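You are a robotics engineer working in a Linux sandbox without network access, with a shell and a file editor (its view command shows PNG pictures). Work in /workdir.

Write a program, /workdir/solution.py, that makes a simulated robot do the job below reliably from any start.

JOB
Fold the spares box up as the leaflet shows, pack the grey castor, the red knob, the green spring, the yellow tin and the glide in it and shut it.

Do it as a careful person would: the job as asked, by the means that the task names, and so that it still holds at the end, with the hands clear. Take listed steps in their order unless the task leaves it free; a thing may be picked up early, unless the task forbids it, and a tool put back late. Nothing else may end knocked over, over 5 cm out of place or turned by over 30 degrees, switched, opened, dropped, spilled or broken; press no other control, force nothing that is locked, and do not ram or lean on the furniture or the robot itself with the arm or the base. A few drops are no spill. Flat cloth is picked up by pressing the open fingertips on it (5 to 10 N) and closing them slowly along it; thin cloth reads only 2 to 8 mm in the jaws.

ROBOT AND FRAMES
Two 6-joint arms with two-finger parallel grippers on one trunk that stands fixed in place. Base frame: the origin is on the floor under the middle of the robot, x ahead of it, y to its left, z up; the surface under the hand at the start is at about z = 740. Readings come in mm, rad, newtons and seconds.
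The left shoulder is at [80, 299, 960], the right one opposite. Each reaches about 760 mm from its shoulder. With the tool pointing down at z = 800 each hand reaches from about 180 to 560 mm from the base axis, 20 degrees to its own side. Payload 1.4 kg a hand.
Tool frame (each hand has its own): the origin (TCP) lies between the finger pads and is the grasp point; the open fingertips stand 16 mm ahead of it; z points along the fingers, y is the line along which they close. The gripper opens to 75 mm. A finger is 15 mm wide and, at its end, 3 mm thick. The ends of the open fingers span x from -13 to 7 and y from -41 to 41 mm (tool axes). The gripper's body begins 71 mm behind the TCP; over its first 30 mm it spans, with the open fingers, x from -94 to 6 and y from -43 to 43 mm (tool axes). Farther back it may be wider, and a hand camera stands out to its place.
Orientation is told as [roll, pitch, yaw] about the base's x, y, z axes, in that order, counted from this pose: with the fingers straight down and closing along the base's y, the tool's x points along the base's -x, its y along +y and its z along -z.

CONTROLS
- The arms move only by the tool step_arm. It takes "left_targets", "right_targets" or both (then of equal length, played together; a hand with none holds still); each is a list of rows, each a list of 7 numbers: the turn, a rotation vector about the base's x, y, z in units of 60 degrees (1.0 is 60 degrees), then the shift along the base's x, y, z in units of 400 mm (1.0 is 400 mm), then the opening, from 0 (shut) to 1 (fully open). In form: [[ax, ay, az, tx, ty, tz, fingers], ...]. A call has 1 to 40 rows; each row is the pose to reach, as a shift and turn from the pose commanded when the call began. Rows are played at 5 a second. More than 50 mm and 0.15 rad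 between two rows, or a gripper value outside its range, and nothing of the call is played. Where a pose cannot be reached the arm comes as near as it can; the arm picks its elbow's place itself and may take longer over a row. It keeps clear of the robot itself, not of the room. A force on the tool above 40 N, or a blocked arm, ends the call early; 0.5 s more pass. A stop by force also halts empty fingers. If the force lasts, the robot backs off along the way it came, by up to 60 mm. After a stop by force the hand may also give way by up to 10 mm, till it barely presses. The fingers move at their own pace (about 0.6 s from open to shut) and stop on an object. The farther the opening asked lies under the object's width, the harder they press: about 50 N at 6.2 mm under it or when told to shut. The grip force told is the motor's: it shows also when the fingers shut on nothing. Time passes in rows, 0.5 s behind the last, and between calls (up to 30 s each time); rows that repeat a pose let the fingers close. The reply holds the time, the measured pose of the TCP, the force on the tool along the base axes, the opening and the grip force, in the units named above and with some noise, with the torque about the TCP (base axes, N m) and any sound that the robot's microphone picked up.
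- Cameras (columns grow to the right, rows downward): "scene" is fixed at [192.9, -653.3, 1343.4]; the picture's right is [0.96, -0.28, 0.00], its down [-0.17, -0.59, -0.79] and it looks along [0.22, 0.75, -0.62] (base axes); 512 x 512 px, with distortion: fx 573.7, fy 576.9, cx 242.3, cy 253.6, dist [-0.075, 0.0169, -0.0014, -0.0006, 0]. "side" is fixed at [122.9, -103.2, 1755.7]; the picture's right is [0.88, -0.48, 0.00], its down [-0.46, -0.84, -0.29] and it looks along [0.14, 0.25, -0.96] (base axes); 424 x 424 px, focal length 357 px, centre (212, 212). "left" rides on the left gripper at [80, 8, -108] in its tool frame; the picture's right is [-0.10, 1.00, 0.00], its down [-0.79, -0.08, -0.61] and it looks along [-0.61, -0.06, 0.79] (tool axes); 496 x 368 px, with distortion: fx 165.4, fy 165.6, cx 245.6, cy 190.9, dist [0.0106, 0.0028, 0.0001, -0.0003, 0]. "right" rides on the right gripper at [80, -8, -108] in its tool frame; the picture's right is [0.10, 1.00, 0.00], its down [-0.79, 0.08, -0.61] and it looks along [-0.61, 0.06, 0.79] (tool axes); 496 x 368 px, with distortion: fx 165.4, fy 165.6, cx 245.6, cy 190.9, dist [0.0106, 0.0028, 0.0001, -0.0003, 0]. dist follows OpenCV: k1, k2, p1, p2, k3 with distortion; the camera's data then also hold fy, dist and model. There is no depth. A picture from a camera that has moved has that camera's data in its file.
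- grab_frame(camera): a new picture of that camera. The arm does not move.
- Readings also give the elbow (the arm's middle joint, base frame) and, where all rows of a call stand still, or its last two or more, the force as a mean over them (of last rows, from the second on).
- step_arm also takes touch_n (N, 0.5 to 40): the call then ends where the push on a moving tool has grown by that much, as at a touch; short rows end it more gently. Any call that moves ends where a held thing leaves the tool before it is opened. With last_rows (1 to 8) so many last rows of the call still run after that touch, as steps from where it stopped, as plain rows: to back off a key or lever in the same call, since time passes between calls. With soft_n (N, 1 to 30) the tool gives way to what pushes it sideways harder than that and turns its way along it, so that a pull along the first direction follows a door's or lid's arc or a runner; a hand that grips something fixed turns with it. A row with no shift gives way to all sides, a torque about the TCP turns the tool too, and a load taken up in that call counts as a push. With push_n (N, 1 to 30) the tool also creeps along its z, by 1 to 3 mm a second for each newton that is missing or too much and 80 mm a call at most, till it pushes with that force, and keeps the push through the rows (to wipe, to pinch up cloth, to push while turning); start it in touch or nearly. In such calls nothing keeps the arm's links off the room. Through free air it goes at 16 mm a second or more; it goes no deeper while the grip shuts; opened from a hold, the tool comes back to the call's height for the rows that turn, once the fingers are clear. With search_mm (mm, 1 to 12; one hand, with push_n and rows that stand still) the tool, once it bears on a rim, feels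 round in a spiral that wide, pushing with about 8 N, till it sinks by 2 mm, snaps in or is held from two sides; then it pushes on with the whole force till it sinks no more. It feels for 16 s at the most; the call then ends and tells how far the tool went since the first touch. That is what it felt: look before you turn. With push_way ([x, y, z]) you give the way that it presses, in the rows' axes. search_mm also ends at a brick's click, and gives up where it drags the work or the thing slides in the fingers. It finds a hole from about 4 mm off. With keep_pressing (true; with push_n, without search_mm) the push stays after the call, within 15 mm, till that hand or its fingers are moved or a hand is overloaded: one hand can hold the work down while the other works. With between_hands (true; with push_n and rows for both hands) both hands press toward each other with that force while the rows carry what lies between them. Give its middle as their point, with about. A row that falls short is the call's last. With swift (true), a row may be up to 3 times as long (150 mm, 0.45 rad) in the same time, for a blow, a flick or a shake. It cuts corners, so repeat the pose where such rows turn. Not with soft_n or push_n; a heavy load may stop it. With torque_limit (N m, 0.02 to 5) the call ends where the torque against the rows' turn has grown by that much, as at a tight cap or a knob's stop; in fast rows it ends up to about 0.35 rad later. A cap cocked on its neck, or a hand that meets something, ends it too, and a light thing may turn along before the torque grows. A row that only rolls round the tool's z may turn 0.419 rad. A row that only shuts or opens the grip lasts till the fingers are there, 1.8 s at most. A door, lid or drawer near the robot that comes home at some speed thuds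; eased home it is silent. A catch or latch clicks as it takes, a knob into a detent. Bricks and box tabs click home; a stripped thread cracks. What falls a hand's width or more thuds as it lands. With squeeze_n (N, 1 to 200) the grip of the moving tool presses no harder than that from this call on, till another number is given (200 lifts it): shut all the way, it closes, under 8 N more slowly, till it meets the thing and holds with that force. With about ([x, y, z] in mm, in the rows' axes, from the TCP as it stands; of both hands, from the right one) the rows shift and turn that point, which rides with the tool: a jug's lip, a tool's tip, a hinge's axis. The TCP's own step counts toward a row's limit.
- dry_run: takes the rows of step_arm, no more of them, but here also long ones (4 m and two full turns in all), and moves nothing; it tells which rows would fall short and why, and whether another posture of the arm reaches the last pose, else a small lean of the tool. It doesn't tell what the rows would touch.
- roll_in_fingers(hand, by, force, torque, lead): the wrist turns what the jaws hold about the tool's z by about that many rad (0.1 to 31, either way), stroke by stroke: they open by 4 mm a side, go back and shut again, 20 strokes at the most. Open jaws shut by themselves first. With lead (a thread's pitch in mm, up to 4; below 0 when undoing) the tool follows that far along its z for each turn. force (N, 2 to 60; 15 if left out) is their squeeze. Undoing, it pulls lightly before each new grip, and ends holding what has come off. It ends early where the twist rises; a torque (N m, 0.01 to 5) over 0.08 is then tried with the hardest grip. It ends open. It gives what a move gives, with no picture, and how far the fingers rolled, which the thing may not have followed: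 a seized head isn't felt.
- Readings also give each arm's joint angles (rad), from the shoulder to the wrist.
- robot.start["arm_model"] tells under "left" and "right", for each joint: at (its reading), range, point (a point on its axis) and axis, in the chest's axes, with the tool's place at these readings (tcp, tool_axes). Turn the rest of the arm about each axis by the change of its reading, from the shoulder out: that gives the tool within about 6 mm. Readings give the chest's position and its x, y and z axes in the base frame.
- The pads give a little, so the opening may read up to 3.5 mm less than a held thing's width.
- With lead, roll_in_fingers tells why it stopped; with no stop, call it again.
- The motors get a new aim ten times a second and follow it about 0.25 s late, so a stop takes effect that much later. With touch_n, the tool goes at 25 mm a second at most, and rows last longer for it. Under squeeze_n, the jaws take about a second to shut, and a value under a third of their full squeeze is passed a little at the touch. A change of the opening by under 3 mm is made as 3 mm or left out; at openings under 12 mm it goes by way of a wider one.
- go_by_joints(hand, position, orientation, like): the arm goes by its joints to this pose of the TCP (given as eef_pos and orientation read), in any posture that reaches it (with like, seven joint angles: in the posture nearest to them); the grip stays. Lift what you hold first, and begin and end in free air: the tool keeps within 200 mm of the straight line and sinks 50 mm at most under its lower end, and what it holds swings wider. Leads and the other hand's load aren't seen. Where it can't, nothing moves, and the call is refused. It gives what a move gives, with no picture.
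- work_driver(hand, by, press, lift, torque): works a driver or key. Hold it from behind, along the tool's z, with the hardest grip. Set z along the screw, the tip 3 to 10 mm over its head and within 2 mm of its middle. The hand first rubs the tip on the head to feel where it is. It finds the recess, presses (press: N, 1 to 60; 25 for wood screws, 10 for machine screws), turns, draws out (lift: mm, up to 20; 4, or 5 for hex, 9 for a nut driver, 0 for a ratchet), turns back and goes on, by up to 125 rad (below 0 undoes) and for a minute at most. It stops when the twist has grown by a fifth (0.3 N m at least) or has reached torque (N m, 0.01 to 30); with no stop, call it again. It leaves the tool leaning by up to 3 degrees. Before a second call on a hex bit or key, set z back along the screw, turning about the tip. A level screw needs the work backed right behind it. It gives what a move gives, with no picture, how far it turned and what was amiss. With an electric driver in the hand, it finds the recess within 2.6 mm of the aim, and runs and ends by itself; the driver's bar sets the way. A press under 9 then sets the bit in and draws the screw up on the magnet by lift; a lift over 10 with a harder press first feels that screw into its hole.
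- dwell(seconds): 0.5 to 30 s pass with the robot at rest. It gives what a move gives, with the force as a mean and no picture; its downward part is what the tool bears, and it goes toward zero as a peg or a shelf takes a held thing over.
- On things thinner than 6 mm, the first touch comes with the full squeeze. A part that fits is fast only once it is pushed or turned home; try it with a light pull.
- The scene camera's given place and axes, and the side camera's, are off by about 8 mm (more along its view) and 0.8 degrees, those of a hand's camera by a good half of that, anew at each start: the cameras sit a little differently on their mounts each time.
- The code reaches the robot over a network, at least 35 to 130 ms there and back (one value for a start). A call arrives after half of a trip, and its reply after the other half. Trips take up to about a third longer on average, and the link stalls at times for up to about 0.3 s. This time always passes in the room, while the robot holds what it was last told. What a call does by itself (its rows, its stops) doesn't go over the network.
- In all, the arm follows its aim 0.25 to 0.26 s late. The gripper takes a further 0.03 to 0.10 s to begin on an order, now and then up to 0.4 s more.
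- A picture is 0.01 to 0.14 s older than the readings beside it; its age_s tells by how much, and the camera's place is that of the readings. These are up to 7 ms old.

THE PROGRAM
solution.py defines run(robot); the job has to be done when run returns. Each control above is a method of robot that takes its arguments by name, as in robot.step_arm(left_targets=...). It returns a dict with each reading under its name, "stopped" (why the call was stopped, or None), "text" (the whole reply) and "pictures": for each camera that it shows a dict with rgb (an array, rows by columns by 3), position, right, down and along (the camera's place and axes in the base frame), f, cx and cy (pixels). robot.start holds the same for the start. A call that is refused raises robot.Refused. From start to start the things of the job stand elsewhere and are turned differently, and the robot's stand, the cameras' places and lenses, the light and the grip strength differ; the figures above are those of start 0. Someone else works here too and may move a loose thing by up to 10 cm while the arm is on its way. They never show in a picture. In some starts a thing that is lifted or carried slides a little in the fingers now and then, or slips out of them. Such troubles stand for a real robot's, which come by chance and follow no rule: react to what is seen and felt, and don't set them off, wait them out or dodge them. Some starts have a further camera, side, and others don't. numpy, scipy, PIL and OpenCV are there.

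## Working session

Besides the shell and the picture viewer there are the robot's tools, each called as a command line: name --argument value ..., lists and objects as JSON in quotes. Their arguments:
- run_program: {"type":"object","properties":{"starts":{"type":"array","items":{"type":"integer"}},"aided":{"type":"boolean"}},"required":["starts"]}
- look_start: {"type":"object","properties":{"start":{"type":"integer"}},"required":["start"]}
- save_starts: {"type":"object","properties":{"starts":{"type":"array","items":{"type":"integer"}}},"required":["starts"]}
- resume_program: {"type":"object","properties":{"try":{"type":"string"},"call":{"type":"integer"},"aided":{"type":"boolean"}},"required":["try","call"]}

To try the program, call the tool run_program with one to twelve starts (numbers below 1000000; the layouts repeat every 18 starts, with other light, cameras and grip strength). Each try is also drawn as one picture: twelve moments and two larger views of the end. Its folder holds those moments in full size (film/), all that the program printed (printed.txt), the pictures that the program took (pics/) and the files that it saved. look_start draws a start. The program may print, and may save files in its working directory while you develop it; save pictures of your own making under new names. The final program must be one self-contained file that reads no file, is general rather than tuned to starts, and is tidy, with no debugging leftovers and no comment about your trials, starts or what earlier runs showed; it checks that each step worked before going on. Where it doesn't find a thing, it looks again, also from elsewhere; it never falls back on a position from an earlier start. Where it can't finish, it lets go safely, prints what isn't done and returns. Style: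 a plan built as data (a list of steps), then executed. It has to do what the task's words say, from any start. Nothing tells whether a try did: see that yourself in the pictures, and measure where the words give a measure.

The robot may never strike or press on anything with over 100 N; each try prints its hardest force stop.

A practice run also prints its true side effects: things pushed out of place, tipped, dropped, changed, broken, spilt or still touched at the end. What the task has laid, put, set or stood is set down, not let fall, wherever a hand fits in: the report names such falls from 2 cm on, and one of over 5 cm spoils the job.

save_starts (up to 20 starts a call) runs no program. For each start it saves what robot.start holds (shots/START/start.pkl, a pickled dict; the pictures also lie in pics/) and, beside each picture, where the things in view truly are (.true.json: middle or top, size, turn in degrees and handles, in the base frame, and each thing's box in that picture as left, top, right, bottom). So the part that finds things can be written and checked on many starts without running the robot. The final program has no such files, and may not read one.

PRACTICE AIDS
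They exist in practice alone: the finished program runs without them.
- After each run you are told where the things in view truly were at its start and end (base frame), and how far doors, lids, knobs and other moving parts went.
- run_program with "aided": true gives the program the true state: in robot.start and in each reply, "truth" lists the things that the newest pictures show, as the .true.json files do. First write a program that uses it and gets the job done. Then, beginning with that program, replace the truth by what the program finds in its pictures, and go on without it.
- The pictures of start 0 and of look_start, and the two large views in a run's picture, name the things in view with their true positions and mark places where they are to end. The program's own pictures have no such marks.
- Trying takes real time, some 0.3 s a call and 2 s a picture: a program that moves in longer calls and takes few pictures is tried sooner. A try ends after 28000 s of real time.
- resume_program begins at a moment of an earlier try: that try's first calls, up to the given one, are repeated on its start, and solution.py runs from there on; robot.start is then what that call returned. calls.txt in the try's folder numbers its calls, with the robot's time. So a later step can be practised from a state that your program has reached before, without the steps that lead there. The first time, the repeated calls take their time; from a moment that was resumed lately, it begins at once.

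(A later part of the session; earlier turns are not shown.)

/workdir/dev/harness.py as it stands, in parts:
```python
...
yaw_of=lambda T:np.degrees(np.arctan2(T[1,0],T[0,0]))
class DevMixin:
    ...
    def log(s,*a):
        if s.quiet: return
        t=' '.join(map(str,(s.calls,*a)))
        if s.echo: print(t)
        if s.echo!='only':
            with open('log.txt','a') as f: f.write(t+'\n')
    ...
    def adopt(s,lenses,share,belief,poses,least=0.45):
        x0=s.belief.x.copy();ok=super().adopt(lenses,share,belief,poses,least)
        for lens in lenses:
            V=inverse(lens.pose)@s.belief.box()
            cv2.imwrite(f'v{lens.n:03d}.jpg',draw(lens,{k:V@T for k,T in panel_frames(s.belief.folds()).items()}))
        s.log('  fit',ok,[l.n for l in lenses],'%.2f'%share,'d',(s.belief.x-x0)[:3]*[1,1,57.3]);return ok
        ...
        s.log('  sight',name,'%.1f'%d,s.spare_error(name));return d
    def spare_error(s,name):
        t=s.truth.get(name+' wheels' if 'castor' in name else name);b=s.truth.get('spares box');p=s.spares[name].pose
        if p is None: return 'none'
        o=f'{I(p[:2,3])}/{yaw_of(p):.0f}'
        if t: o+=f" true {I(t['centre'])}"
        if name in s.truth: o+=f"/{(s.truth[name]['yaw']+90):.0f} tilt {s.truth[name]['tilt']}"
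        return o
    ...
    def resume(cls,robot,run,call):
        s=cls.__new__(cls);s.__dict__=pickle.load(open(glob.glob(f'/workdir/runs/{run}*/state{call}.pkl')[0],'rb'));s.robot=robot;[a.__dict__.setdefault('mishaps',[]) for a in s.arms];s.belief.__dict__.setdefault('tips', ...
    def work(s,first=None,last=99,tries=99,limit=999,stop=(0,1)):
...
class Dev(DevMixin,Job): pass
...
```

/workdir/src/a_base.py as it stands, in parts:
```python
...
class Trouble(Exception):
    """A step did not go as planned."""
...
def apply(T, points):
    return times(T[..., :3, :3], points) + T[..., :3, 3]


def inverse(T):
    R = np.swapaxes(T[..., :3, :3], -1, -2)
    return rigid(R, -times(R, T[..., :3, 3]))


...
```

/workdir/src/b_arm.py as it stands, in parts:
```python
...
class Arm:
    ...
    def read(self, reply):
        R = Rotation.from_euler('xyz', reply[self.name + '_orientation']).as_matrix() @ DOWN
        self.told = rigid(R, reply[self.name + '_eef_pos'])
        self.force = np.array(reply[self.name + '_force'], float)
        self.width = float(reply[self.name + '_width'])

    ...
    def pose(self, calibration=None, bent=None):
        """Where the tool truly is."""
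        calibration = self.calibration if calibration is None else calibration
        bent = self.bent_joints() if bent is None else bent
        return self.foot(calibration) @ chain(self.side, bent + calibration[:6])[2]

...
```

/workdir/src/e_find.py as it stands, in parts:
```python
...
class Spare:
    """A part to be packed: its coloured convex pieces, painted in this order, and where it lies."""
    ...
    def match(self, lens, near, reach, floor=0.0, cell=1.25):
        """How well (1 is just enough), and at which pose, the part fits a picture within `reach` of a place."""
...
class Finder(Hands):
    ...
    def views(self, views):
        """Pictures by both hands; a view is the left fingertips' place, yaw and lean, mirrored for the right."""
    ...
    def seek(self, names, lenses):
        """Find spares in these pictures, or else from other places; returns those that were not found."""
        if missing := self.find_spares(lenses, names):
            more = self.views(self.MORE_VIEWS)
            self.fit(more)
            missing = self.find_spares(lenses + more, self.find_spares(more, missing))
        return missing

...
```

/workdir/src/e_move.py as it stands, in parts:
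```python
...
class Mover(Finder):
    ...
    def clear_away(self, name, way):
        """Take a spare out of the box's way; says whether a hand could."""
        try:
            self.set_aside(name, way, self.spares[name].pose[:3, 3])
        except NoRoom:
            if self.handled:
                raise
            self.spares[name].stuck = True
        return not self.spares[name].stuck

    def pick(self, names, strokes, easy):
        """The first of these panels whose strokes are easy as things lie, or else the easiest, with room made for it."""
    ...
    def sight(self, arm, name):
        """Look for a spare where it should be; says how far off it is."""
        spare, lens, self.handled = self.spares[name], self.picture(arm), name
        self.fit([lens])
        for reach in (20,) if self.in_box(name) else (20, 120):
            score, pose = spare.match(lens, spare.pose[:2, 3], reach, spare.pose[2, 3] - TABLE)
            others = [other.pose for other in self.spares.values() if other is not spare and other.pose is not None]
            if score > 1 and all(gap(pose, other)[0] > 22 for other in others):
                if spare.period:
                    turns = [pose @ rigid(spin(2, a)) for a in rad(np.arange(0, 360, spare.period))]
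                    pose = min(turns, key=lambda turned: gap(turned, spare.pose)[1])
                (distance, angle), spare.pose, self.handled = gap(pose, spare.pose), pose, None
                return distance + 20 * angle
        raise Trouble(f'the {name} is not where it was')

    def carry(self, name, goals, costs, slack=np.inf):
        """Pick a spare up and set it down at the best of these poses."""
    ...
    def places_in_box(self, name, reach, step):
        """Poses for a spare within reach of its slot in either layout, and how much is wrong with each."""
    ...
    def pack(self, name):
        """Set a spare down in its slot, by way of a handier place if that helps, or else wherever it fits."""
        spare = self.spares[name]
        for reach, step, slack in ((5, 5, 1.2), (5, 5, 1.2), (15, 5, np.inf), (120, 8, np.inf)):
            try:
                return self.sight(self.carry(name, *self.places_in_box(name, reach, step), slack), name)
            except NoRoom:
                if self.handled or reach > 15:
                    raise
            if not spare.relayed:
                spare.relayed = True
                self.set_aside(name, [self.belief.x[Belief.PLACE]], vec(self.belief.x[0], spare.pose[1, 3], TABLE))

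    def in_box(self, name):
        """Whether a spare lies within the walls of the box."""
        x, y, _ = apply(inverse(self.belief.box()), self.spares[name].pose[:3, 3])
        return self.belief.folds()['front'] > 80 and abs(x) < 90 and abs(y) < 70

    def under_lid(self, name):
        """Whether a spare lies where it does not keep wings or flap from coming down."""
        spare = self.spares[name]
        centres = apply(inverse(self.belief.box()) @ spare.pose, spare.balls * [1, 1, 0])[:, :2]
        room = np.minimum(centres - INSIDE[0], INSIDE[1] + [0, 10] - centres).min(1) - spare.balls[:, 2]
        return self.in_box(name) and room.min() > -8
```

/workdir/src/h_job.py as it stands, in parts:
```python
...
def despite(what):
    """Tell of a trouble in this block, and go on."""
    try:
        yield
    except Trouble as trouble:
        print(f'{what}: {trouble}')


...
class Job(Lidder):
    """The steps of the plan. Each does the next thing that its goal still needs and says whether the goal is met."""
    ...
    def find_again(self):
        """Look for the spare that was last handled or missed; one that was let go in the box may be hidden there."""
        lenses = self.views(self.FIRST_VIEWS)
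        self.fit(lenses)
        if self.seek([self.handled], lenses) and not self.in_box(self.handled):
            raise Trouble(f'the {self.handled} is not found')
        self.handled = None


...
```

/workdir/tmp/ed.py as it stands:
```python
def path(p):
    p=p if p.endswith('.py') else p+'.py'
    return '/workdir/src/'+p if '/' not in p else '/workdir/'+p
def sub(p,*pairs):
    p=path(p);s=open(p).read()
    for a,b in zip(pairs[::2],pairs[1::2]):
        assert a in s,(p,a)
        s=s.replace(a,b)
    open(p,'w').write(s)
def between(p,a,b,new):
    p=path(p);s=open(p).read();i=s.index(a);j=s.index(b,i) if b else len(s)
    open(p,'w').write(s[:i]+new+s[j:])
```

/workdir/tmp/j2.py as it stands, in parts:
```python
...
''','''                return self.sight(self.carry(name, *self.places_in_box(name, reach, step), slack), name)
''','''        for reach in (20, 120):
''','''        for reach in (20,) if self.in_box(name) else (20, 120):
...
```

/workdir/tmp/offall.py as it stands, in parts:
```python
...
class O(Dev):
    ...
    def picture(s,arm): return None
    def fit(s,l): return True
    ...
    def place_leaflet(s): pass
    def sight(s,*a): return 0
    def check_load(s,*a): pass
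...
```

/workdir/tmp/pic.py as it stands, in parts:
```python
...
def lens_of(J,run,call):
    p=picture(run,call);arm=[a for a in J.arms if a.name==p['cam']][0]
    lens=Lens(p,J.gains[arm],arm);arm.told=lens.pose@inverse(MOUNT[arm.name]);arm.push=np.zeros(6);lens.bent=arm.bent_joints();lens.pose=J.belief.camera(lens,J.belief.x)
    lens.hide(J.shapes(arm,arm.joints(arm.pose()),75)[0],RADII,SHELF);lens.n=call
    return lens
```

View /workdir/tmp/leaf.png

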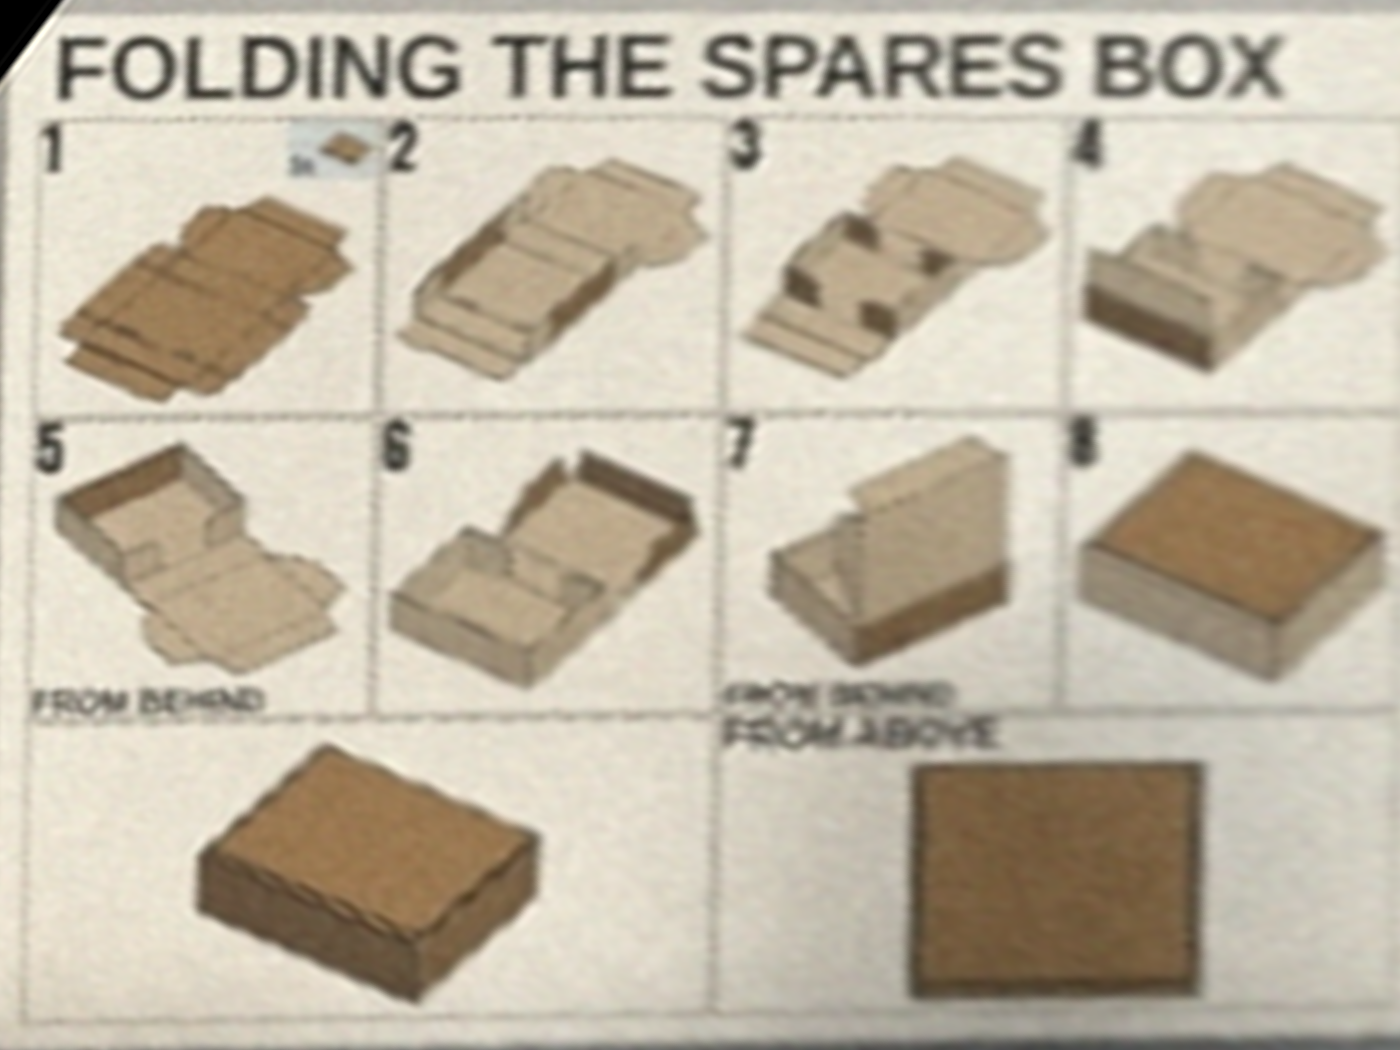

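```bash
cd /workdir/tmp; cat k1.py k2.py k3.py; cat g10.py; grep -n "\*set" ../runs/074_start100/log.txt | cut -c1-250; sed -n '/===== 8/,/===== 10/p' ../runs/074_start100/log.txt | cut -c1-200
```

```text
from pic import *
import re
tiles=[]
for d in sorted(glob.glob('/workdir/runs/074_*')):
    run=d.split('/')[-1];L=open(d+'/log.txt').read().split('\n')
    marks={int(l.split()[2]):int(l.split()[0]) for l in L if '=====' in l}
    fits=[int(m.group(1)) for l in L if (m:=re.match(r'\d+   fit \w+ \[(\d+)\]',l))]
    J=Dev.resume(None,run,marks[13]);names=J.packed
    pics=[(4,max(f for f in fits if f<marks[13])),(5,min(f for f in fits if f>marks[13]))]
    for k,c in pics:
        lens=lens_of(J,run,c);out=[]
        for j,n in enumerate(names):
            sp=J.spares[n];s,p=sp.match(lens,sp.pose[:2,3],15,FLOOR)
            out.append('%s%.2f/%2.0f'%('' if j<k else 'X',s,gap(p,sp.pose)[0] if p is not None else -1))
        print(run,c,*out)
        if len(tiles)<12: tiles.append(np.clip(lens.image[:260,60:440,::-1],0,255).astype('u1'))
cv2.imwrite('m.jpg',np.vstack([np.hstack(tiles[i:i+4]) for i in (0,4,8)]))
from pic import *
import re,e_find
S=[]
for d in sorted(glob.glob('/workdir/runs/074_*')):
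    run=d.split('/')[-1];L=open(d+'/log.txt').read().split('\n')
    marks={int(l.split()[2]):int(l.split()[0]) for l in L if '=====' in l}
    fits=[int(m.group(1)) for l in L if (m:=re.match(r'\d+   fit \w+ \[(\d+)\]',l))]
    J=Dev.resume(None,run,marks[13]);lens=lens_of(J,run,min(f for f in fits if f>marks[13]));J.adopt=lambda *a,**k:Job.adopt(J,*a,**k);J.fit([lens])
    S.append((J,lens))
for brown in ((1.2,.98,.74),(.95,.75,.52),(.8,.62,.42),(.65,.52,.35),(.55,.43,.3)):
    e_find.CARD_BROWN=brown;R=[];W=[]
    for J,lens in S:
        R.append([J.spares[n].match(lens,J.spares[n].pose[:2,3],15,FLOOR)[0] for n in J.packed])
        W.append([max(J.spares[n].match(lens,J.spares[m].pose[:2,3],15,FLOOR)[0] for m in J.packed if m!=n) for n in J.packed])
    print(brown,'min',np.round(np.min(R,0)*100),'med',np.round(np.median(R,0)*100),'wrong max',np.round(np.max(W,0)*100),flush=True)
import re,glob,pickle,numpy as np
W=pickle.load(open('/workdir/tmp/worlds.pkl','rb'))
for d in sorted(glob.glob('/workdir/runs/06[78]_*')+glob.glob('/workdir/runs/07[24]_*')):
    w=W[int(d.split('start')[1])%18];seen={};out=[]
    for l in open(d+'/log.txt'):
        m=re.match(r'(\d+)   sight (\D+) ([\d.]+) \[\s*(-?\d+)\s+(-?\d+)\]',l)
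        if m and m[2] not in seen:
            seen[m[2]]=1;e=np.hypot(*(np.array([int(m[4]),int(m[5])])-w['spares'][m[2]][:2,3]))
            if e>10: out.append((m[1],m[2],round(e),m[3]))
    if out: print(d[14:],out)
from g3 import *
W=pickle.load(open('/workdir/tmp/worlds.pkl','rb'))
out=[]
for d in sorted(glob.glob('/workdir/runs/06[678]_*'))[int(sys.argv[1])::2]:
    run=d.split('/')[-1];w=W[int(d.split('start')[1])%18]
    try:
        J=replay(run);got=[];J.seek=lambda n,l:got.extend(l);J.survey()
    except Exception as e: print(run,'x',e);continue
    sets=[got]
    if J.queue[:6]==[27,28,31,32,35,36]:
        more=J.views(J.MORE_VIEWS);J.fit(more);sets.append(got+more)
    for got in sets:
        hit={}
        for k,near in enumerate(blobs(got,J.obstacles)):
            lens=best_lens(got,near)
            for n,sp in J.spares.items():
                s,p=sp.match(lens,near,24,3*J.on_card(near))
                if p is None: continue
                on=[m for m,T in w['spares'].items() if gap(p,T)[0]<30]
                kind='true' if gap(p,w['spares'][n])[0]<9 else 'other' if on else 'none'
                out.append((run,len(got),k,n,kind,s,I(p[:2,3]),np.linalg.norm(near-p[:2,3])))
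                if kind=='true': hit.setdefault(n,k)
        print(run,len(got),'%.2f'%min(J.shares),hit.values(),[n for n in J.spares if n not in hit],flush=True)
pickle.dump(out,open(f'g10_{sys.argv[1]}.pkl','wb'))
73:105 *set [-291  401    1] plan [-287  404    3] w45.9 [ 0  0 -2] F [ 0  0 -3] 323 -126 -28.0 Lside~=2 Rfe=-33 Rside=84
92:120 *set [-113  541   21] plan [-111  542   21] w9.8 [ 0  0 -2] F [ 1  1 -3] 323 -126 -28.0 Lside~=2 Rfe=-33 Rside=84
415:563 *set [ -64 -342    8] plan [ -62 -342    9] w44.9 [ 0  0 -2] F [-1  0 -2] 401 -16 0.0 front=90 inner=89 Lwing=90 Lside=90 lid=8 flap=58 Rwing=91 top=90
433:577 *set [-37  19  10] plan [-33  22  12] w44.9 [ 0  0 -2] F [ 1  2 -3] 401 -16 0.0 back=40 front=90 inner=89 Lbe=88 Lside=90 Rbe=88 Rside=90 top=90
449:590 *set [ -3 -29   9] plan [  0 -28  10] w41.4 [ 0  0 -2] F [-2 -1 -3] 401 -16 0.0 back=40 front=90 inner=89 Lbe=88 Lside=90 Rbe=88 Rside=90 top=90
465:603 *set [ 52 -31   6] plan [ 57 -28   7] w27.4 [ 0  0 -2] F [-1  0 -4] 401 -16 0.0 back=40 front=90 inner=89 Lbe=88 Lside=90 Rbe=88 Rwing=91 Rside=90 top=90
481:617 *set [33 36  5] plan [37 34  6] w45.8 [ 0  0 -2] F [ 1  0 -4] 401 -16 0.0 back=40 inner=89 Lbe=88 Lside=90 lid=8 Rbe=88 Rside=90 top=90
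497:630 *set [-59 -28  27] plan [-55 -29  24] w9.8 [ 0  0 -2] F [ 1  0 -5] 402 -16 0.0 back=40 front=90 inner=89 Lbe=88 Lfe=90 Lside=90 Rbe=88 Rside=90 top=90
550 ===== 8 pack the grey castor t=1151 real=2624
550 aside grey castor
550 plan_carry grey castor right [  0. -10.] 48 0.3s
553   fit True [553] 0.93 d [0.1 0.2 0. ]
553   score 0.83
553   sight grey castor 5.3 [ 228 -401]/0 true [ 227 -402  760]/5 tilt 90
555   fit True [555] 0.90 d [ 0.  0. -0.]
555   score 0.83
555   sight grey castor 4.7 [ 228 -402]/10 true [ 227 -402  760]/5 tilt 90
556 down [-176 -390    9] plan [-175 -390    9] w74.8 [0 0 0] F [ 0  0 -1] 
557   load 44.9
558   load 44.9
558 choose setting 0.65 right [  0. -10.   8.] None 0.0s
559   load 44.9
560   fit True [560] 0.97 d [-0.1 -0.  -0. ]
561   load 44.9
563 *set [ -64 -342    8] plan [ -62 -342    9] w44.9 [ 0  0 -2] F [-1  0 -2] 401 -16 0.0 front=90 inner=89 Lwing=90 Lside=90 lid=8 flap=58 Rwing=91 top=90
565   fit True [565] 0.96 d [-0. -0. -0.]
565   score 0.88
565   sight grey castor 4.5 [ 340 -351]/40 true [ 339 -352  760]/40 tilt 90
565 plan_carry grey castor right [0. 5.] 33 0.3s
567   fit True [567] 0.84 d [0.1 0.  0. ]
567   score 0.89
567   sight grey castor 1.2 [ 341 -351]/40 true [ 339 -352  760]/40 tilt 90
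569   fit True [569] 0.88 d [0.1 0.  0. ]
569   score 0.89
569   sight grey castor 0.0 [ 341 -351]/40 true [ 339 -352  760]/40 tilt 90
570 down [ -61 -338    8] plan [ -60 -338    9] w74.9 [0 0 0] F [-1  0 -1] 
571   load 44.9
572   load 44.9
572 choose setting 0.34 right [0. 5. 1.] None 0.0s
573   load 44.9
574   fit True [574] 0.82 d [ 0.2 -0.1  0. ]
575   load 44.9
577 *set [-37  19  10] plan [-33  22  12] w44.9 [ 0  0 -2] F [ 1  2 -3] 401 -16 0.0 back=40 front=90 inner=89 Lbe=88 Lside=90 Rbe=88 Rside=90 top=90
578 ===== 9 pack the red knob t=1201 real=2776
578 plan_carry red knob right [20.  5.] 33 0.1s
580   fit True [580] 0.96 d [0. 0. 0.]
580   score 0.68
580   sight red knob 1.2 [ 483 -357]/0 true [ 483 -357  756]/100 tilt 0
582   fit True [582] 0.97 d [ 0.1 -0.   0. ]
582   score 0.64
582   sight red knob 0.0 [ 483 -357]/0 true [ 483 -357  756]/100 tilt 0
583 down [  81 -344    8] plan [  82 -343    7] w74.9 [0 0 0] F [ 0  0 -1] 
584   load 41.4
585   load 41.4
585 choose setting 0.94 right [0. 5. 8.] None 0.0s
586   load 41.4
587   fit True [587] 0.90 d [ 0.1 -0.4 -0. ]
588   load 41.4
590 *set [ -3 -29   9] plan [  0 -28  10] w41.4 [ 0  0 -2] F [-2 -1 -3] 401 -16 0.0 back=40 front=90 inner=89 Lbe=88 Lside=90 Rbe=88 Rside=90 top=90
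591 ===== 10 pack the green spring t=1227 real=2843
```

```bash
cd /workdir/tmp; export OMP_NUM_THREADS=1 OPENBLAS_NUM_THREADS=1
sed -i "s/\[a.__dict__.setdefault('mishaps',\[\]) for a in s.arms\]/[(a.__dict__.setdefault('mishaps',[]),a.__dict__.setdefault('settled',np.inf)) for a in s.arms]/" ../dev/harness.py
cat > k4.py <<'E'
from pic import *
import re
tiles=[]
for d in sorted(glob.glob('/workdir/runs/074_*')):
    run=d.split('/')[-1];L=open(d+'/log.txt').read().split('\n')
    marks={int(l.split()[2]):int(l.split()[0]) for l in L if '=====' in l}
    fits=[int(m.group(1)) for l in L if (m:=re.match(r'\d+   fit \w+ \[(\d+)\]',l))]
    J=Dev.resume(None,run,marks[13]);names=J.packed;J.adopt=lambda *a,**k:Job.adopt(J,*a,**k)
    pics=[(k,max(f for f in fits if f<marks[9+k])) for k in (1,2,3,4)]+[(5,min(f for f in fits if f>marks[13]))]
    for k,c in pics:
        lens=lens_of(J,run,c);J.fit([lens]);out=[]
        for j,n in enumerate(names[:k]):
            sp=J.spares[n];s,p=sp.match(lens,sp.pose[:2,3],20,FLOOR)
            if p is None: out.append('none');continue
            q=inverse(J.belief.box())@p;centres=apply(q,sp.balls*[1,1,0])[:,:2]
            room=(np.minimum(centres-INSIDE[0],INSIDE[1]+[0,10]-centres).min(1)-sp.balls[:,2]).min()
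            out.append('%.1f/%2.0f/%s r%.0f |'%(s,gap(p,sp.pose)[0],'%.0f'%((yaw_of(p)-yaw_of(sp.pose)+sp.period/2)%sp.period-sp.period/2) if sp.period else '',room))
        print(run,c,*out)
E
time python3 k4.py
```

```text
074_start100 587 0.2/ 2/110 r21 |
074_start100 600 1.5/ 3/-100 r15 | 2.2/ 5/ r3 |
074_start100 614 1.7/ 3/0 r0 | 2.4/ 5/ r3 | 2.4/ 2/0 r5 |
074_start100 627 1.9/ 3/0 r-1 | 1.9/ 4/ r3 | 2.3/ 4/0 r4 | 1.5/ 4/ r15 |
074_start100 634 1.7/ 5/0 r-0 | 2.4/ 6/ r5 | 2.3/ 2/0 r6 | 2.4/ 4/ r9 | 1.5/ 3/ r1 |
074_start102 575 0.5/ 5/3 r10 |
074_start102 602 0.6/17/-117 r12 | 0.4/21/ r-23 |
074_start102 617 2.0/ 3/13 r9 | 0.8/ 3/ r0 | 2.0/ 2/-23 r-8 |
074_start102 630 0.9/ 3/-47 r-4 | 0.4/28/ r19 | 1.2/ 2/-33 r-2 | 2.1/ 2/ r12 |
074_start102 637 1.9/ 7/13 r3 | 2.4/ 4/ r3 | 2.2/ 5/-23 r-3 | 2.0/ 6/ r12 | 1.5/ 5/ r0 |
074_start104 644 1.7/ 8/-1 r-2 |
074_start104 659 0.9/ 8/59 r-8 | 2.1/ 5/ r5 |
074_start104 673 1.7/ 8/-1 r-2 | 2.2/ 3/ r6 | 2.2/ 2/-1 r5 |
074_start104 686 1.6/ 5/-11 r-3 | 0.1/12/ r8 | 1.0/ 7/-41 r3 | 0.6/ 9/ r18 |
074_start104 692 1.7/ 7/-1 r-1 | 2.2/ 2/ r7 | 2.1/ 0/9 r4 | 2.2/ 4/ r11 | 1.6/ 2/ r2 |
074_start105 612 0.2/28/97 r11 |
074_start105 625 1.8/ 5/-83 r14 | 2.1/ 5/ r-1 |
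074_start105 639 1.9/ 5/7 r3 | 1.8/ 6/ r-3 | 2.1/ 1/-18 r5 |
074_start105 652 1.6/ 5/7 r3 | 0.1/28/ r26 | 1.1/12/-88 r1 | 0.8/20/ r21 |
074_start105 659 1.8/ 4/7 r3 | 2.0/ 4/ r-0 | 1.9/ 1/-18 r6 | 2.2/ 4/ r13 | 1.7/ 2/ r-1 |
074_start106 559 1.5/ 6/13 r-3 |
074_start106 572 0.5/ 4/-97 r12 | 2.0/ 5/ r10 |
074_start106 586 1.6/ 3/143 r22 | 2.4/ 2/ r8 | 2.2/ 2/-2 r2 |
074_start106 601 1.5/ 2/3 r-0 | 1.5/ 4/ r9 | 1.9/ 0/-2 r3 | 0.5/10/ r19 |
074_start106 608 1.3/ 5/13 r-3 | 2.2/ 5/ r10 | 2.0/ 4/-2 r4 | 2.1/ 4/ r10 | 1.4/ 9/ r3 |
074_start107 586 0.3/28/-28 r-15 |
074_start107 599 1.4/ 6/-108 r15 | 2.1/ 6/ r6 |
074_start107 614 1.5/ 5/-8 r1 | 2.5/ 5/ r6 | 2.3/ 3/2 r4 |
074_start107 627 2.0/ 5/-8 r1 | 0.1/28/ r19 | 1.0/14/-78 r-0 | 0.6/21/ r19 |
074_start107 634 1.5/ 8/-8 r0 | 2.4/ 9/ r7 | 2.2/ 5/2 r5 | 2.2/ 5/ r11 | 1.4/ 5/ r0 |
074_start91 606 0.3/28/80 r11 |
074_start91 633 0.6/10/10 r1 | 0.7/ 2/ r0 |
074_start91 647 1.7/ 2/-120 r19 | 2.4/ 5/ r4 | 2.1/11/-25 r16 |
074_start91 660 1.9/ 2/-0 r2 | 0.3/21/ r19 | 1.0/11/-35 r17 | 0.3/25/ r2 |
074_start91 667 1.4/ 5/-0 r1 | 2.4/ 7/ r4 | 2.1/12/-15 r16 | 2.2/ 4/ r11 | 1.4/ 4/ r0 |
074_start92 584 0.1/25/-17 r-5 |
074_start92 612 0.5/ 6/-7 r8 | 1.3/ 4/ r4 |
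074_start92 626 1.6/ 6/3 r-4 | 2.3/ 4/ r4 | 2.1/ 6/-27 r4 |
074_start92 640 1.8/19/3 r-4 | 1.8/10/ r3 | 2.2/13/-17 r3 | 1.3/13/ r13 |
074_start92 647 1.5/20/13 r-9 | 2.3/10/ r3 | 2.1/16/-17 r7 | 2.1/14/ r9 | 1.6/ 9/ r4 |
074_start93 615 0.3/28/90 r12 |
074_start93 642 1.5/ 4/-110 r20 | 2.2/ 2/ r3 |
074_start93 657 1.8/ 3/0 r2 | 2.4/ 1/ r3 | 2.3/ 2/1 r5 |
074_start93 670 1.8/ 1/0 r3 | 0.5/28/ r23 | 1.1/ 9/-79 r4 | 0.4/24/ r10 |
074_start93 677 1.6/ 6/0 r1 | 2.5/ 3/ r3 | 2.3/ 3/1 r4 | 2.4/ 5/ r9 | 1.6/ 4/ r-2 |
074_start95 615 0.2/16/62 r-21 |
074_start95 629 1.6/ 8/-98 r8 | 2.1/ 5/ r3 |
074_start95 657 1.5/ 6/2 r-3 | 2.3/ 4/ r2 | 2.2/ 2/2 r5 |
074_start95 672 1.8/ 5/2 r-3 | 1.9/ 3/ r2 | 2.1/ 3/2 r5 | 2.2/ 6/ r13 |
074_start95 679 1.4/ 7/2 r-3 | 2.4/ 4/ r3 | 2.1/ 3/2 r5 | 2.3/ 2/ r10 | 1.5/ 1/ r1 |
074_start96 609 2.5/ 2/13 r-5 |
074_start96 637 0.8/ 5/3 r-4 | 0.8/18/ r-17 |
074_start96 651 1.6/ 5/3 r-4 | 2.3/ 7/ r-7 | 2.2/ 5/-22 r0 |
074_start96 664 2.0/ 3/3 r-3 | 2.2/ 7/ r-7 | 2.5/ 6/-22 r-0 | 1.7/ 2/ r17 |
074_start96 671 1.6/ 8/3 r-4 | 2.4/ 4/ r-7 | 2.2/ 4/-22 r1 | 2.4/ 5/ r13 | 1.5/ 4/ r-0 |
074_start99 653 0.3/28/83 r14 |
074_start99 680 0.6/23/-27 r1 | 0.8/ 6/ r-6 |
074_start99 708 1.6/ 0/3 r-1 | 2.3/ 4/ r5 | 2.2/ 4/-22 r10 |
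074_start99 721 1.8/ 3/3 r-2 | 1.7/ 2/ r2 | 2.3/ 4/-22 r11 | 1.6/ 1/ r12 |
074_start99 728 1.6/ 3/3 r-2 | 2.5/ 6/ r6 | 2.3/ 6/-22 r10 | 2.4/ 5/ r7 | 1.6/ 3/ r1 |
real	0m44.197s
user	0m43.843s
sys	0m1.311s
```

```bash
cd /workdir/tmp; cat > l1.py <<'E'
from ed import *
sub('e_move',"for reach in (20,) if self.in_box(name) else (20, 120):","for reach in (20, 120):",
"""                return self.sight(self.carry(name, *self.places_in_box(name, reach, step), slack), name)
""","""                return self.see_packed(self.carry(name, *self.places_in_box(name, reach, step), slack), name)
""",
"""    def in_box(self, name):
""","""    def see_packed(self, arm, name):
        \"\"\"Look whether a spare lies where it was set down in the box; if it is not seen, it has to be sought.\"\"\"
        spare, lens = self.spares[name], self.picture(arm)
        self.fit([lens])
        self.handled = None if spare.match(lens, spare.pose[:2, 3], 20, FLOOR)[0] > 1 else name

    def in_box(self, name):
""","room.min() > -8","room.min() > -12")
sub('h_job',"""        if self.handled:
            self.find_again()
        if not self.under_lid(name):
            self.pack(name)
        if self.under_lid(name):
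""","""        if not self.handled and not self.under_lid(name):
            self.pack(name)
        if self.handled:
            self.find_again()
        if self.under_lid(name):
""","""        \"\"\"Look for the spare that was last handled or missed; one that was let go in the box may be hidden there.\"\"\"
        lenses = self.views(self.FIRST_VIEWS)
        self.fit(lenses)
        if self.seek([self.handled], lenses) and not self.in_box(self.handled):
            raise Trouble(f'the {self.handled} is not found')
""","""        \"\"\"Look for the spare that was last handled or missed; the walls may hide one that was let go in the box.\"\"\"
        spare, boxed = self.spares[self.handled], self.in_box(self.handled)
        before, lenses = spare.pose, self.views(self.FIRST_VIEWS)
        self.fit(lenses)
        if self.seek([self.handled], lenses) and not boxed:
            raise Trouble(f'the {self.handled} is not found')
        if boxed and gap(before, spare.pose)[0] < 20:
            spare.pose = before
""",
"""    except Trouble as trouble:
        print(f'{what}: {trouble}')
""","""    except Exception as trouble:
        print(f'{what}: {trouble}')
""","""        except Trouble as trouble:
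            print(f'{step.what}: {trouble}')
""","""        except Exception as trouble:
            print(f'{step.what}: {trouble}')
""")
sub('dev/harness',"""    def spare_error(s,name):
""","""    def see_packed(s,arm,name):
        match=Spare.match;sc=[]
        def spy(sp,lens,*a,**k):
            r=match(sp,lens,*a,**k);sc.append('%.2f'%r[0]);cv2.imwrite(f's{lens.n:03d}.jpg',np.clip(lens.image[...,::-1],0,255).astype('u1'));return r
        Spare.match=spy
        try: super().see_packed(arm,name)
        finally: Spare.match=match;s.log('  inbox',name,*sc,s.spare_error(name))
    def spare_error(s,name):
""")
E
python3 l1.py; sed -i 's/    def sight(s,\*a): return 0/    def sight(s,*a): return 0\n    def see_packed(s,*a): pass/' offall.py
cat > k5.py <<'E'
from pic import *
for d in sorted(glob.glob('/workdir/runs/07[24]_*')):
    run=d.split('/')[-1];L=open(d+'/log.txt').read().split('\n')
    marks={int(l.split()[2]):int(l.split()[0]) for l in L if '=====' in l}
    if 13 not in marks: continue
    out=[]
    for k,n in enumerate(['grey castor','red knob','green spring','yellow tin','glide']):
        J=Dev.resume(None,run,marks[9+k]);sp=J.spares[n]
        centres=apply(inverse(J.belief.box())@sp.pose,sp.balls*[1,1,0])[:,:2]
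        out.append(round((np.minimum(centres-INSIDE[0],INSIDE[1]+[0,10]-centres).min(1)-sp.balls[:,2]).min()))
    print(run,out)
E
python3 k5.py; cd ../src; awk 'length>120{print FILENAME":"FNR": "$0}' *.py | grep -v "self.note" | wc -l; python3 -c "import black" ; python3 -c "import pyflakes"; python3 -c "import pycodestyle"; python3 --version
```

```text
072_start72 [1, 0, 6, 13, -2]
072_start74 [2, 2, 7, 12, 1]
072_start76 [2, 1, 5, 12, 0]
072_start77 [3, 0, 4, -370, 3]
072_start78 [2, 2, 7, 11, 1]
072_start79 [3, 2, 6, 12, 0]
072_start80 [1, 1, 5, 13, 3]
072_start83 [4, 2, 4, 9, -2]
072_start84 [4, -1, 4, 14, 0]
072_start85 [0, 1, 7, 12, 2]
072_start86 [3, 3, 6, 12, -1]
074_start100 [1, 1, 5, 13, 0]
074_start102 [8, -1, -1, 11, 1]
074_start104 [6, 8, 4, 15, 1]
074_start105 [5, 4, 5, 15, 0]
074_start106 [3, 7, 4, 15, 1]
074_start107 [1, 2, 6, 13, 1]
074_start91 [1, 0, 6, 11, 1]
074_start92 [1, 1, 2, 11, 5]
074_start93 [3, 3, 6, 11, 1]
074_start95 [1, 1, 5, 11, 2]
074_start96 [0, 0, 5, 16, 1]
074_start99 [0, 2, 6, 11, 3]
61
Python 3.13.15Traceback (most recent call last):
  File "<string>", line 1, in <module>
    import black
ModuleNotFoundError: No module named 'black'
Traceback (most recent call last):
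  File "<string>", line 1, in <module>
    import pyflakes
ModuleNotFoundError: No module named 'pyflakes'
Traceback (most recent call last):
  File "<string>", line 1, in <module>
    import pycodestyle
ModuleNotFoundError: No module named 'pycodestyle'
```

```bash
cd /workdir/src; awk 'length>120{print FILENAME":"FNR":"length": "$0}' *.py | grep -v "self.note"
```

```text
b_arm.py:236:126:     tool = np.concatenate([finger, finger * [1, -1, 1], np.broadcast_to(BODY[:, :3], finger.shape[:-2] + (len(BODY), 3))], -2)
c_sight.py:50:128:         covered = rays @ centres[apart].T > np.outer(np.linalg.norm(rays, axis=1), np.sqrt((distance ** 2 - radii ** 2)[apart]))
c_sight.py:177:126:             tie[np.ix_(index[12:15], index[3:6])] = np.cross(axes, points - tool[:3, 3])[3:].T  # the wrist errs about the TCP
c_sight.py:258:123:         """A copy fitted to these pictures, loosened first if that helps: the share found, the copy, the cameras' poses."""
d_plan.py:87:127:             reply = self.call('step_arm', **{arm.name + '_targets': arm.wait(count - len(arm.rows)).targets() for arm in busy},
d_plan.py:151:125:         room = [joint_room(aim), joint_room(driven), *[0.01 + 0.4 * np.linalg.norm(q - bad, axis=-1) for bad in arm.mishaps]]
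d_plan.py:170:122:         body[..., :HAND] = np.minimum(body, np.hypot(aimed[..., 0] - 66, abs(aimed[..., 1]) - 300) - SHOULDER)[..., :HAND]
d_plan.py:204:124:                     cost += penalty((np.min([arm_gap(beside[k], shape[k]) for shape in shapes for k in (0, 1)], 0) - 5) / 8)
d_plan.py:217:122:                         crowding[j] = np.maximum(crowding[j], penalty((arm_gap(shape[k], held_shapes[-1, k, j]) - 5) / 8))
d_plan.py:243:126:                 *[shift([0, 0, 0, -60], np.array([0, 0, 80, 0]) * arm.side, [45, 110, 30, 30]) @ T for T in (arm.plan, goal)]]
e_find.py:35:123:     cv2.fillConvexPoly(canvas, cv2.convexHull(np.int32(8 * (fallen[:, 1::-1] / cell + len(canvas) // 2))), colour, shift=3)
e_find.py:78:125:     share, found = best_match([(evidence, np.float32((x < 1) * np.where(y < LEAFLET_HALF, 1, -1)))], rad(np.arange(-40, 41)))
e_find.py:164:140:             'green spring': Spare([(rod(13.5, -18, 18, 0, 13.5), (0.3, 0.66, 0.34))], [(-7, 0, 16), (7, 0, 16)], 13, 27, 180, (-20, 0, 20)),
e_find.py:166:127:             'glide': Spare([(rings((21, 0), (21, 6), (8, 17)), dark), (rings((5, 18), (5, 40)), metal)], [(0, 0, 21)], 30, 10)}
e_find.py:175:133:     around = [np.roll(middle, np.int32(np.round(22 * vec(np.cos(a), np.sin(a), 0)[:2])), (0, 1)) for a in rad(np.arange(0, 360, 30))]
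e_find.py:176:122:     contrast = np.percentile(np.linalg.norm(middle - around, axis=-1), 20, axis=0) * seen * (TABLE_TOP[..., 0] < FAR_EDGE)
e_find.py:199:122:             ready = [arm for arm in self.arms if self.margins(self.shapes(arm, arm.joints(goals[arm]), OPEN)).min() > 0.8]
e_find.py:287:124:         points = np.array([edge_points(panel_frames(folds | bent)) for bent in ({}, *[{c: folds[c] + 1} for c in creases])])
e_find.py:292:124:             worth.append(np.log(len(index) + 1) + np.sum(np.log(abs(motion).sum(1) + 0.5) / np.arange(1, len(creases) + 1)))
e_find.py:310:136:             lenses = self.view_box([name for guesses in doubts for name in guesses[0]]) if least > 0.5 else self.views(self.FIRST_VIEWS)
e_move.py:8:124:             'yellow tin': (37 * s, 34, 0), 'glide': (-55 * s, -27, 0)} for s in (1, -1)]  # x, y and turn of each in the box
e_move.py:61:127:                         *[replace(down, pose=flat_pose(*to) @ inverse(box) @ down.pose, box=flat_pose(*to)) for to in way[1:]]]
e_move.py:114:121:         F = np.array([frames[name] @ crease_frame(name) for name in names])[np.int32(number)] @ rigid(spin(1, np.pi / 2))
e_move.py:123:122:                 return Move(box @ self.pinch(standing, options.T, WALL - 20 + height), opening, touches=standing, box=box,
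e_move.py:127:124:             return [move(start, 60, 36, cost=abs(options.T[1]) / 100 + abs(options.T[3]) / 60), move(start, 0, 36, step=12),
e_move.py:131:124:         return Stroke(grid(range(len(standing)), (-35, 0, 35), (-1, 1), (-30, -15, 0, 15, 30)), moves) if standing else None
e_move.py:189:128:         for via in [[], *[[np.r_[x, start[1:]]] for x in nearer], *[[np.r_[x, start[1:]], np.r_[x, goal[1:]]] for x in nearer]]:
e_move.py:191:124:             room = np.min([solid_distance(points, planes).min(1) for planes in [SHELF - [0, 0, 0, -4], *self.obstacles]], 0)
e_move.py:206:123:         trial.belief, trial.spares = copy.deepcopy(self.belief), {k: v for k, v in self.spares.items() if k not in without}
e_move.py:211:122:         """Slide the box, and set spares aside, unless the strokes (a function that rates them) are easy as things lie."""
e_move.py:235:121:         """The first of these panels whose strokes are easy as things lie, or else the easiest, with room made for it."""
e_move.py:249:124:         goals = grid(range(325, 446, 20), HANDY[1] + np.arange(-120, 121, 40), straight + rad([-22, -14, -7, 0, 7, 14, 22]))
e_move.py:253:122:         for way, wanted in itertools.chain([([here], 30)], zip(ways, itertools.cycle([30] * 7 + [100])), [([here], 100)]):
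e_move.py:277:128:             return [clear(move(70, OPEN), vec(out, 0, 0), cost=cost + out / 40), clear(move(40, wide), vec(out, 0, 0), pause=1),
e_move.py:307:122:             (takes, costs, _), (sets, set_costs, _) = (self.rate(arm, s.moves(arm, s.options)) for s in (taking, setting))
e_move.py:312:132:                     best, choice = cost + set_costs[same].min(), (arm, grasp, replace(setting, options=setting.options[sets[same]]))
e_move.py:388:126:         spots = grid(np.arange(max(self.first_edge + 20, 240), 570, 20), self.middle + np.arange(-520, 521, 20), [TABLE + 10])
e_move.py:412:121:             costs.append(np.hypot(*offsets.T[:2]) / 12 + np.exp((4 - (np.min(room, 0) - radii).min(1)) / 2) + astray / 30
f_fold.py:53:137:             return [move(-3, OPEN, 50, cost=cost), move(-3, OPEN, 14, step=12), move(-3, OPEN, 0, step=3), move(-3, OPEN, 0, 8, lift=-3),
f_fold.py:59:122:         return Stroke(grid(middle + np.linspace(-1, 1, 5) * (half - 12), (-1, 1), range(-24, 25, 8), (27, 37, 47)), moves)
f_fold.py:65:124:             *land, press, grip = [replace(m, pose=outwards @ m.pose, torque=m.torque * (1 + 2 * retry)) for m in moves[1:6]]
f_fold.py:89:145:         tip = edge - (min(overlap, edge[2] + 1) if angle < 90 else overlap) * way + stands_out(R, -normal)[..., None] * normal + vec(0, along, 0)
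f_fold.py:106:122:             cost = abs(along - middle) / 150 + (np.maximum(overhang(R) + 12, 0) / 16) ** 2 + np.hypot(*options.T[2:]) / 80
f_fold.py:110:121:         options = grid(middle + np.linspace(-1, 1, 5) * (half - 12), range(-90, 91, 30), (-24, -12, 0, 12), (-20, 0, 20))
f_fold.py:129:126:                 share = np.clip(share + np.interp(gained / lead, [0.1, 0.6, 1, 1.5, 2.5], [0.3, 0, 0, -0.3, -0.55]), 0.4, 2.2)
f_fold.py:139:128:             scale = min(1, 26 / np.linalg.norm(force + np.linalg.solve(soft, ahead)), 90 / np.linalg.norm(ahead + soft @ force))
f_fold.py:158:125:         """Feel for the table beside a flap's edge, and skim over it to this move's pose; returns how much higher that is."""
f_fold.py:189:132:         self.follow(arm, [*[at(a, share=u) for a, u in zip(back, (0.4, 0.15, 0))], clear(at(back[-1]), 8 * away + 45 * UP)], holder)
f_fold.py:239:128:         return Move(pose, opening, -down * UP, folds=dict(zip(FRONT, (90, 90, inner))), touches=AT_FRONT, **{'step': 12} | more)
f_fold.py:297:134:             self.follow(arm, [replace(above, force=above.force + pull), replace(move, force=move.force + pull - harder * UP)], holder)
g_lid.py:17:126:                 pose = box @ self.pinch(WINGS, (number, s * along, flip, s * (lean - slip * (back + lid))), 26 + height, bent)
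g_lid.py:49:128:         move = self.pushing('back', 'lid', {'back': back, 'lid': lid}, R, along, 'back' if back < 89 else 'lid', overlap, share)
g_lid.py:62:125:             away, pushes = self.hinge('back')[:3, 0], [self.on_lid(R, along, *angles, deepest, span=span) for angles in path]
g_lid.py:78:124:         self.follow(arm, [replace(move, force=move.force * u) for move, u in zip(moves[-3:4:-1], (0.6, 0.3, 0, 0))], holder)
g_lid.py:104:121:             return [beside(first, -34, 28, cost=abs(along) / 60 + abs(options.T[2]) / 60), beside(first, -10, 20), first,
g_lid.py:117:137:             first, *rest = [replace(move, force=capped(move.force + extra[arm] * way, 19)) for arm, move, way in zip(paths, moves, ways)]
g_lid.py:120:123:             for arm, move in zip(paths, [replace(first, force=first.force + brace, torque=np.cross(lever, brace)), *rest]):
g_lid.py:145:123:         """The swing that begins the shutting; a lid that is bent already is pushed near its crease, or its wings catch."""
g_lid.py:154:131:             self.on_lid(spin(1, rad(min(56 - lid, 0))) @ local[:3, :3], apply(local, TIP)[1], 90, lid, 93 - 0.2 * lid, share, SPAN)
h_job.py:43:124:             return cost if cost == np.inf else cost / 2 + job.choose(job.folding_over(name, over), job.holding_for(name))[0]
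h_job.py:218:139:         *[Step(f'pack the {name}', Job.put_in, (name,), 7) for name in ('grey castor', 'red knob', 'green spring', 'yellow tin', 'glide')],
```

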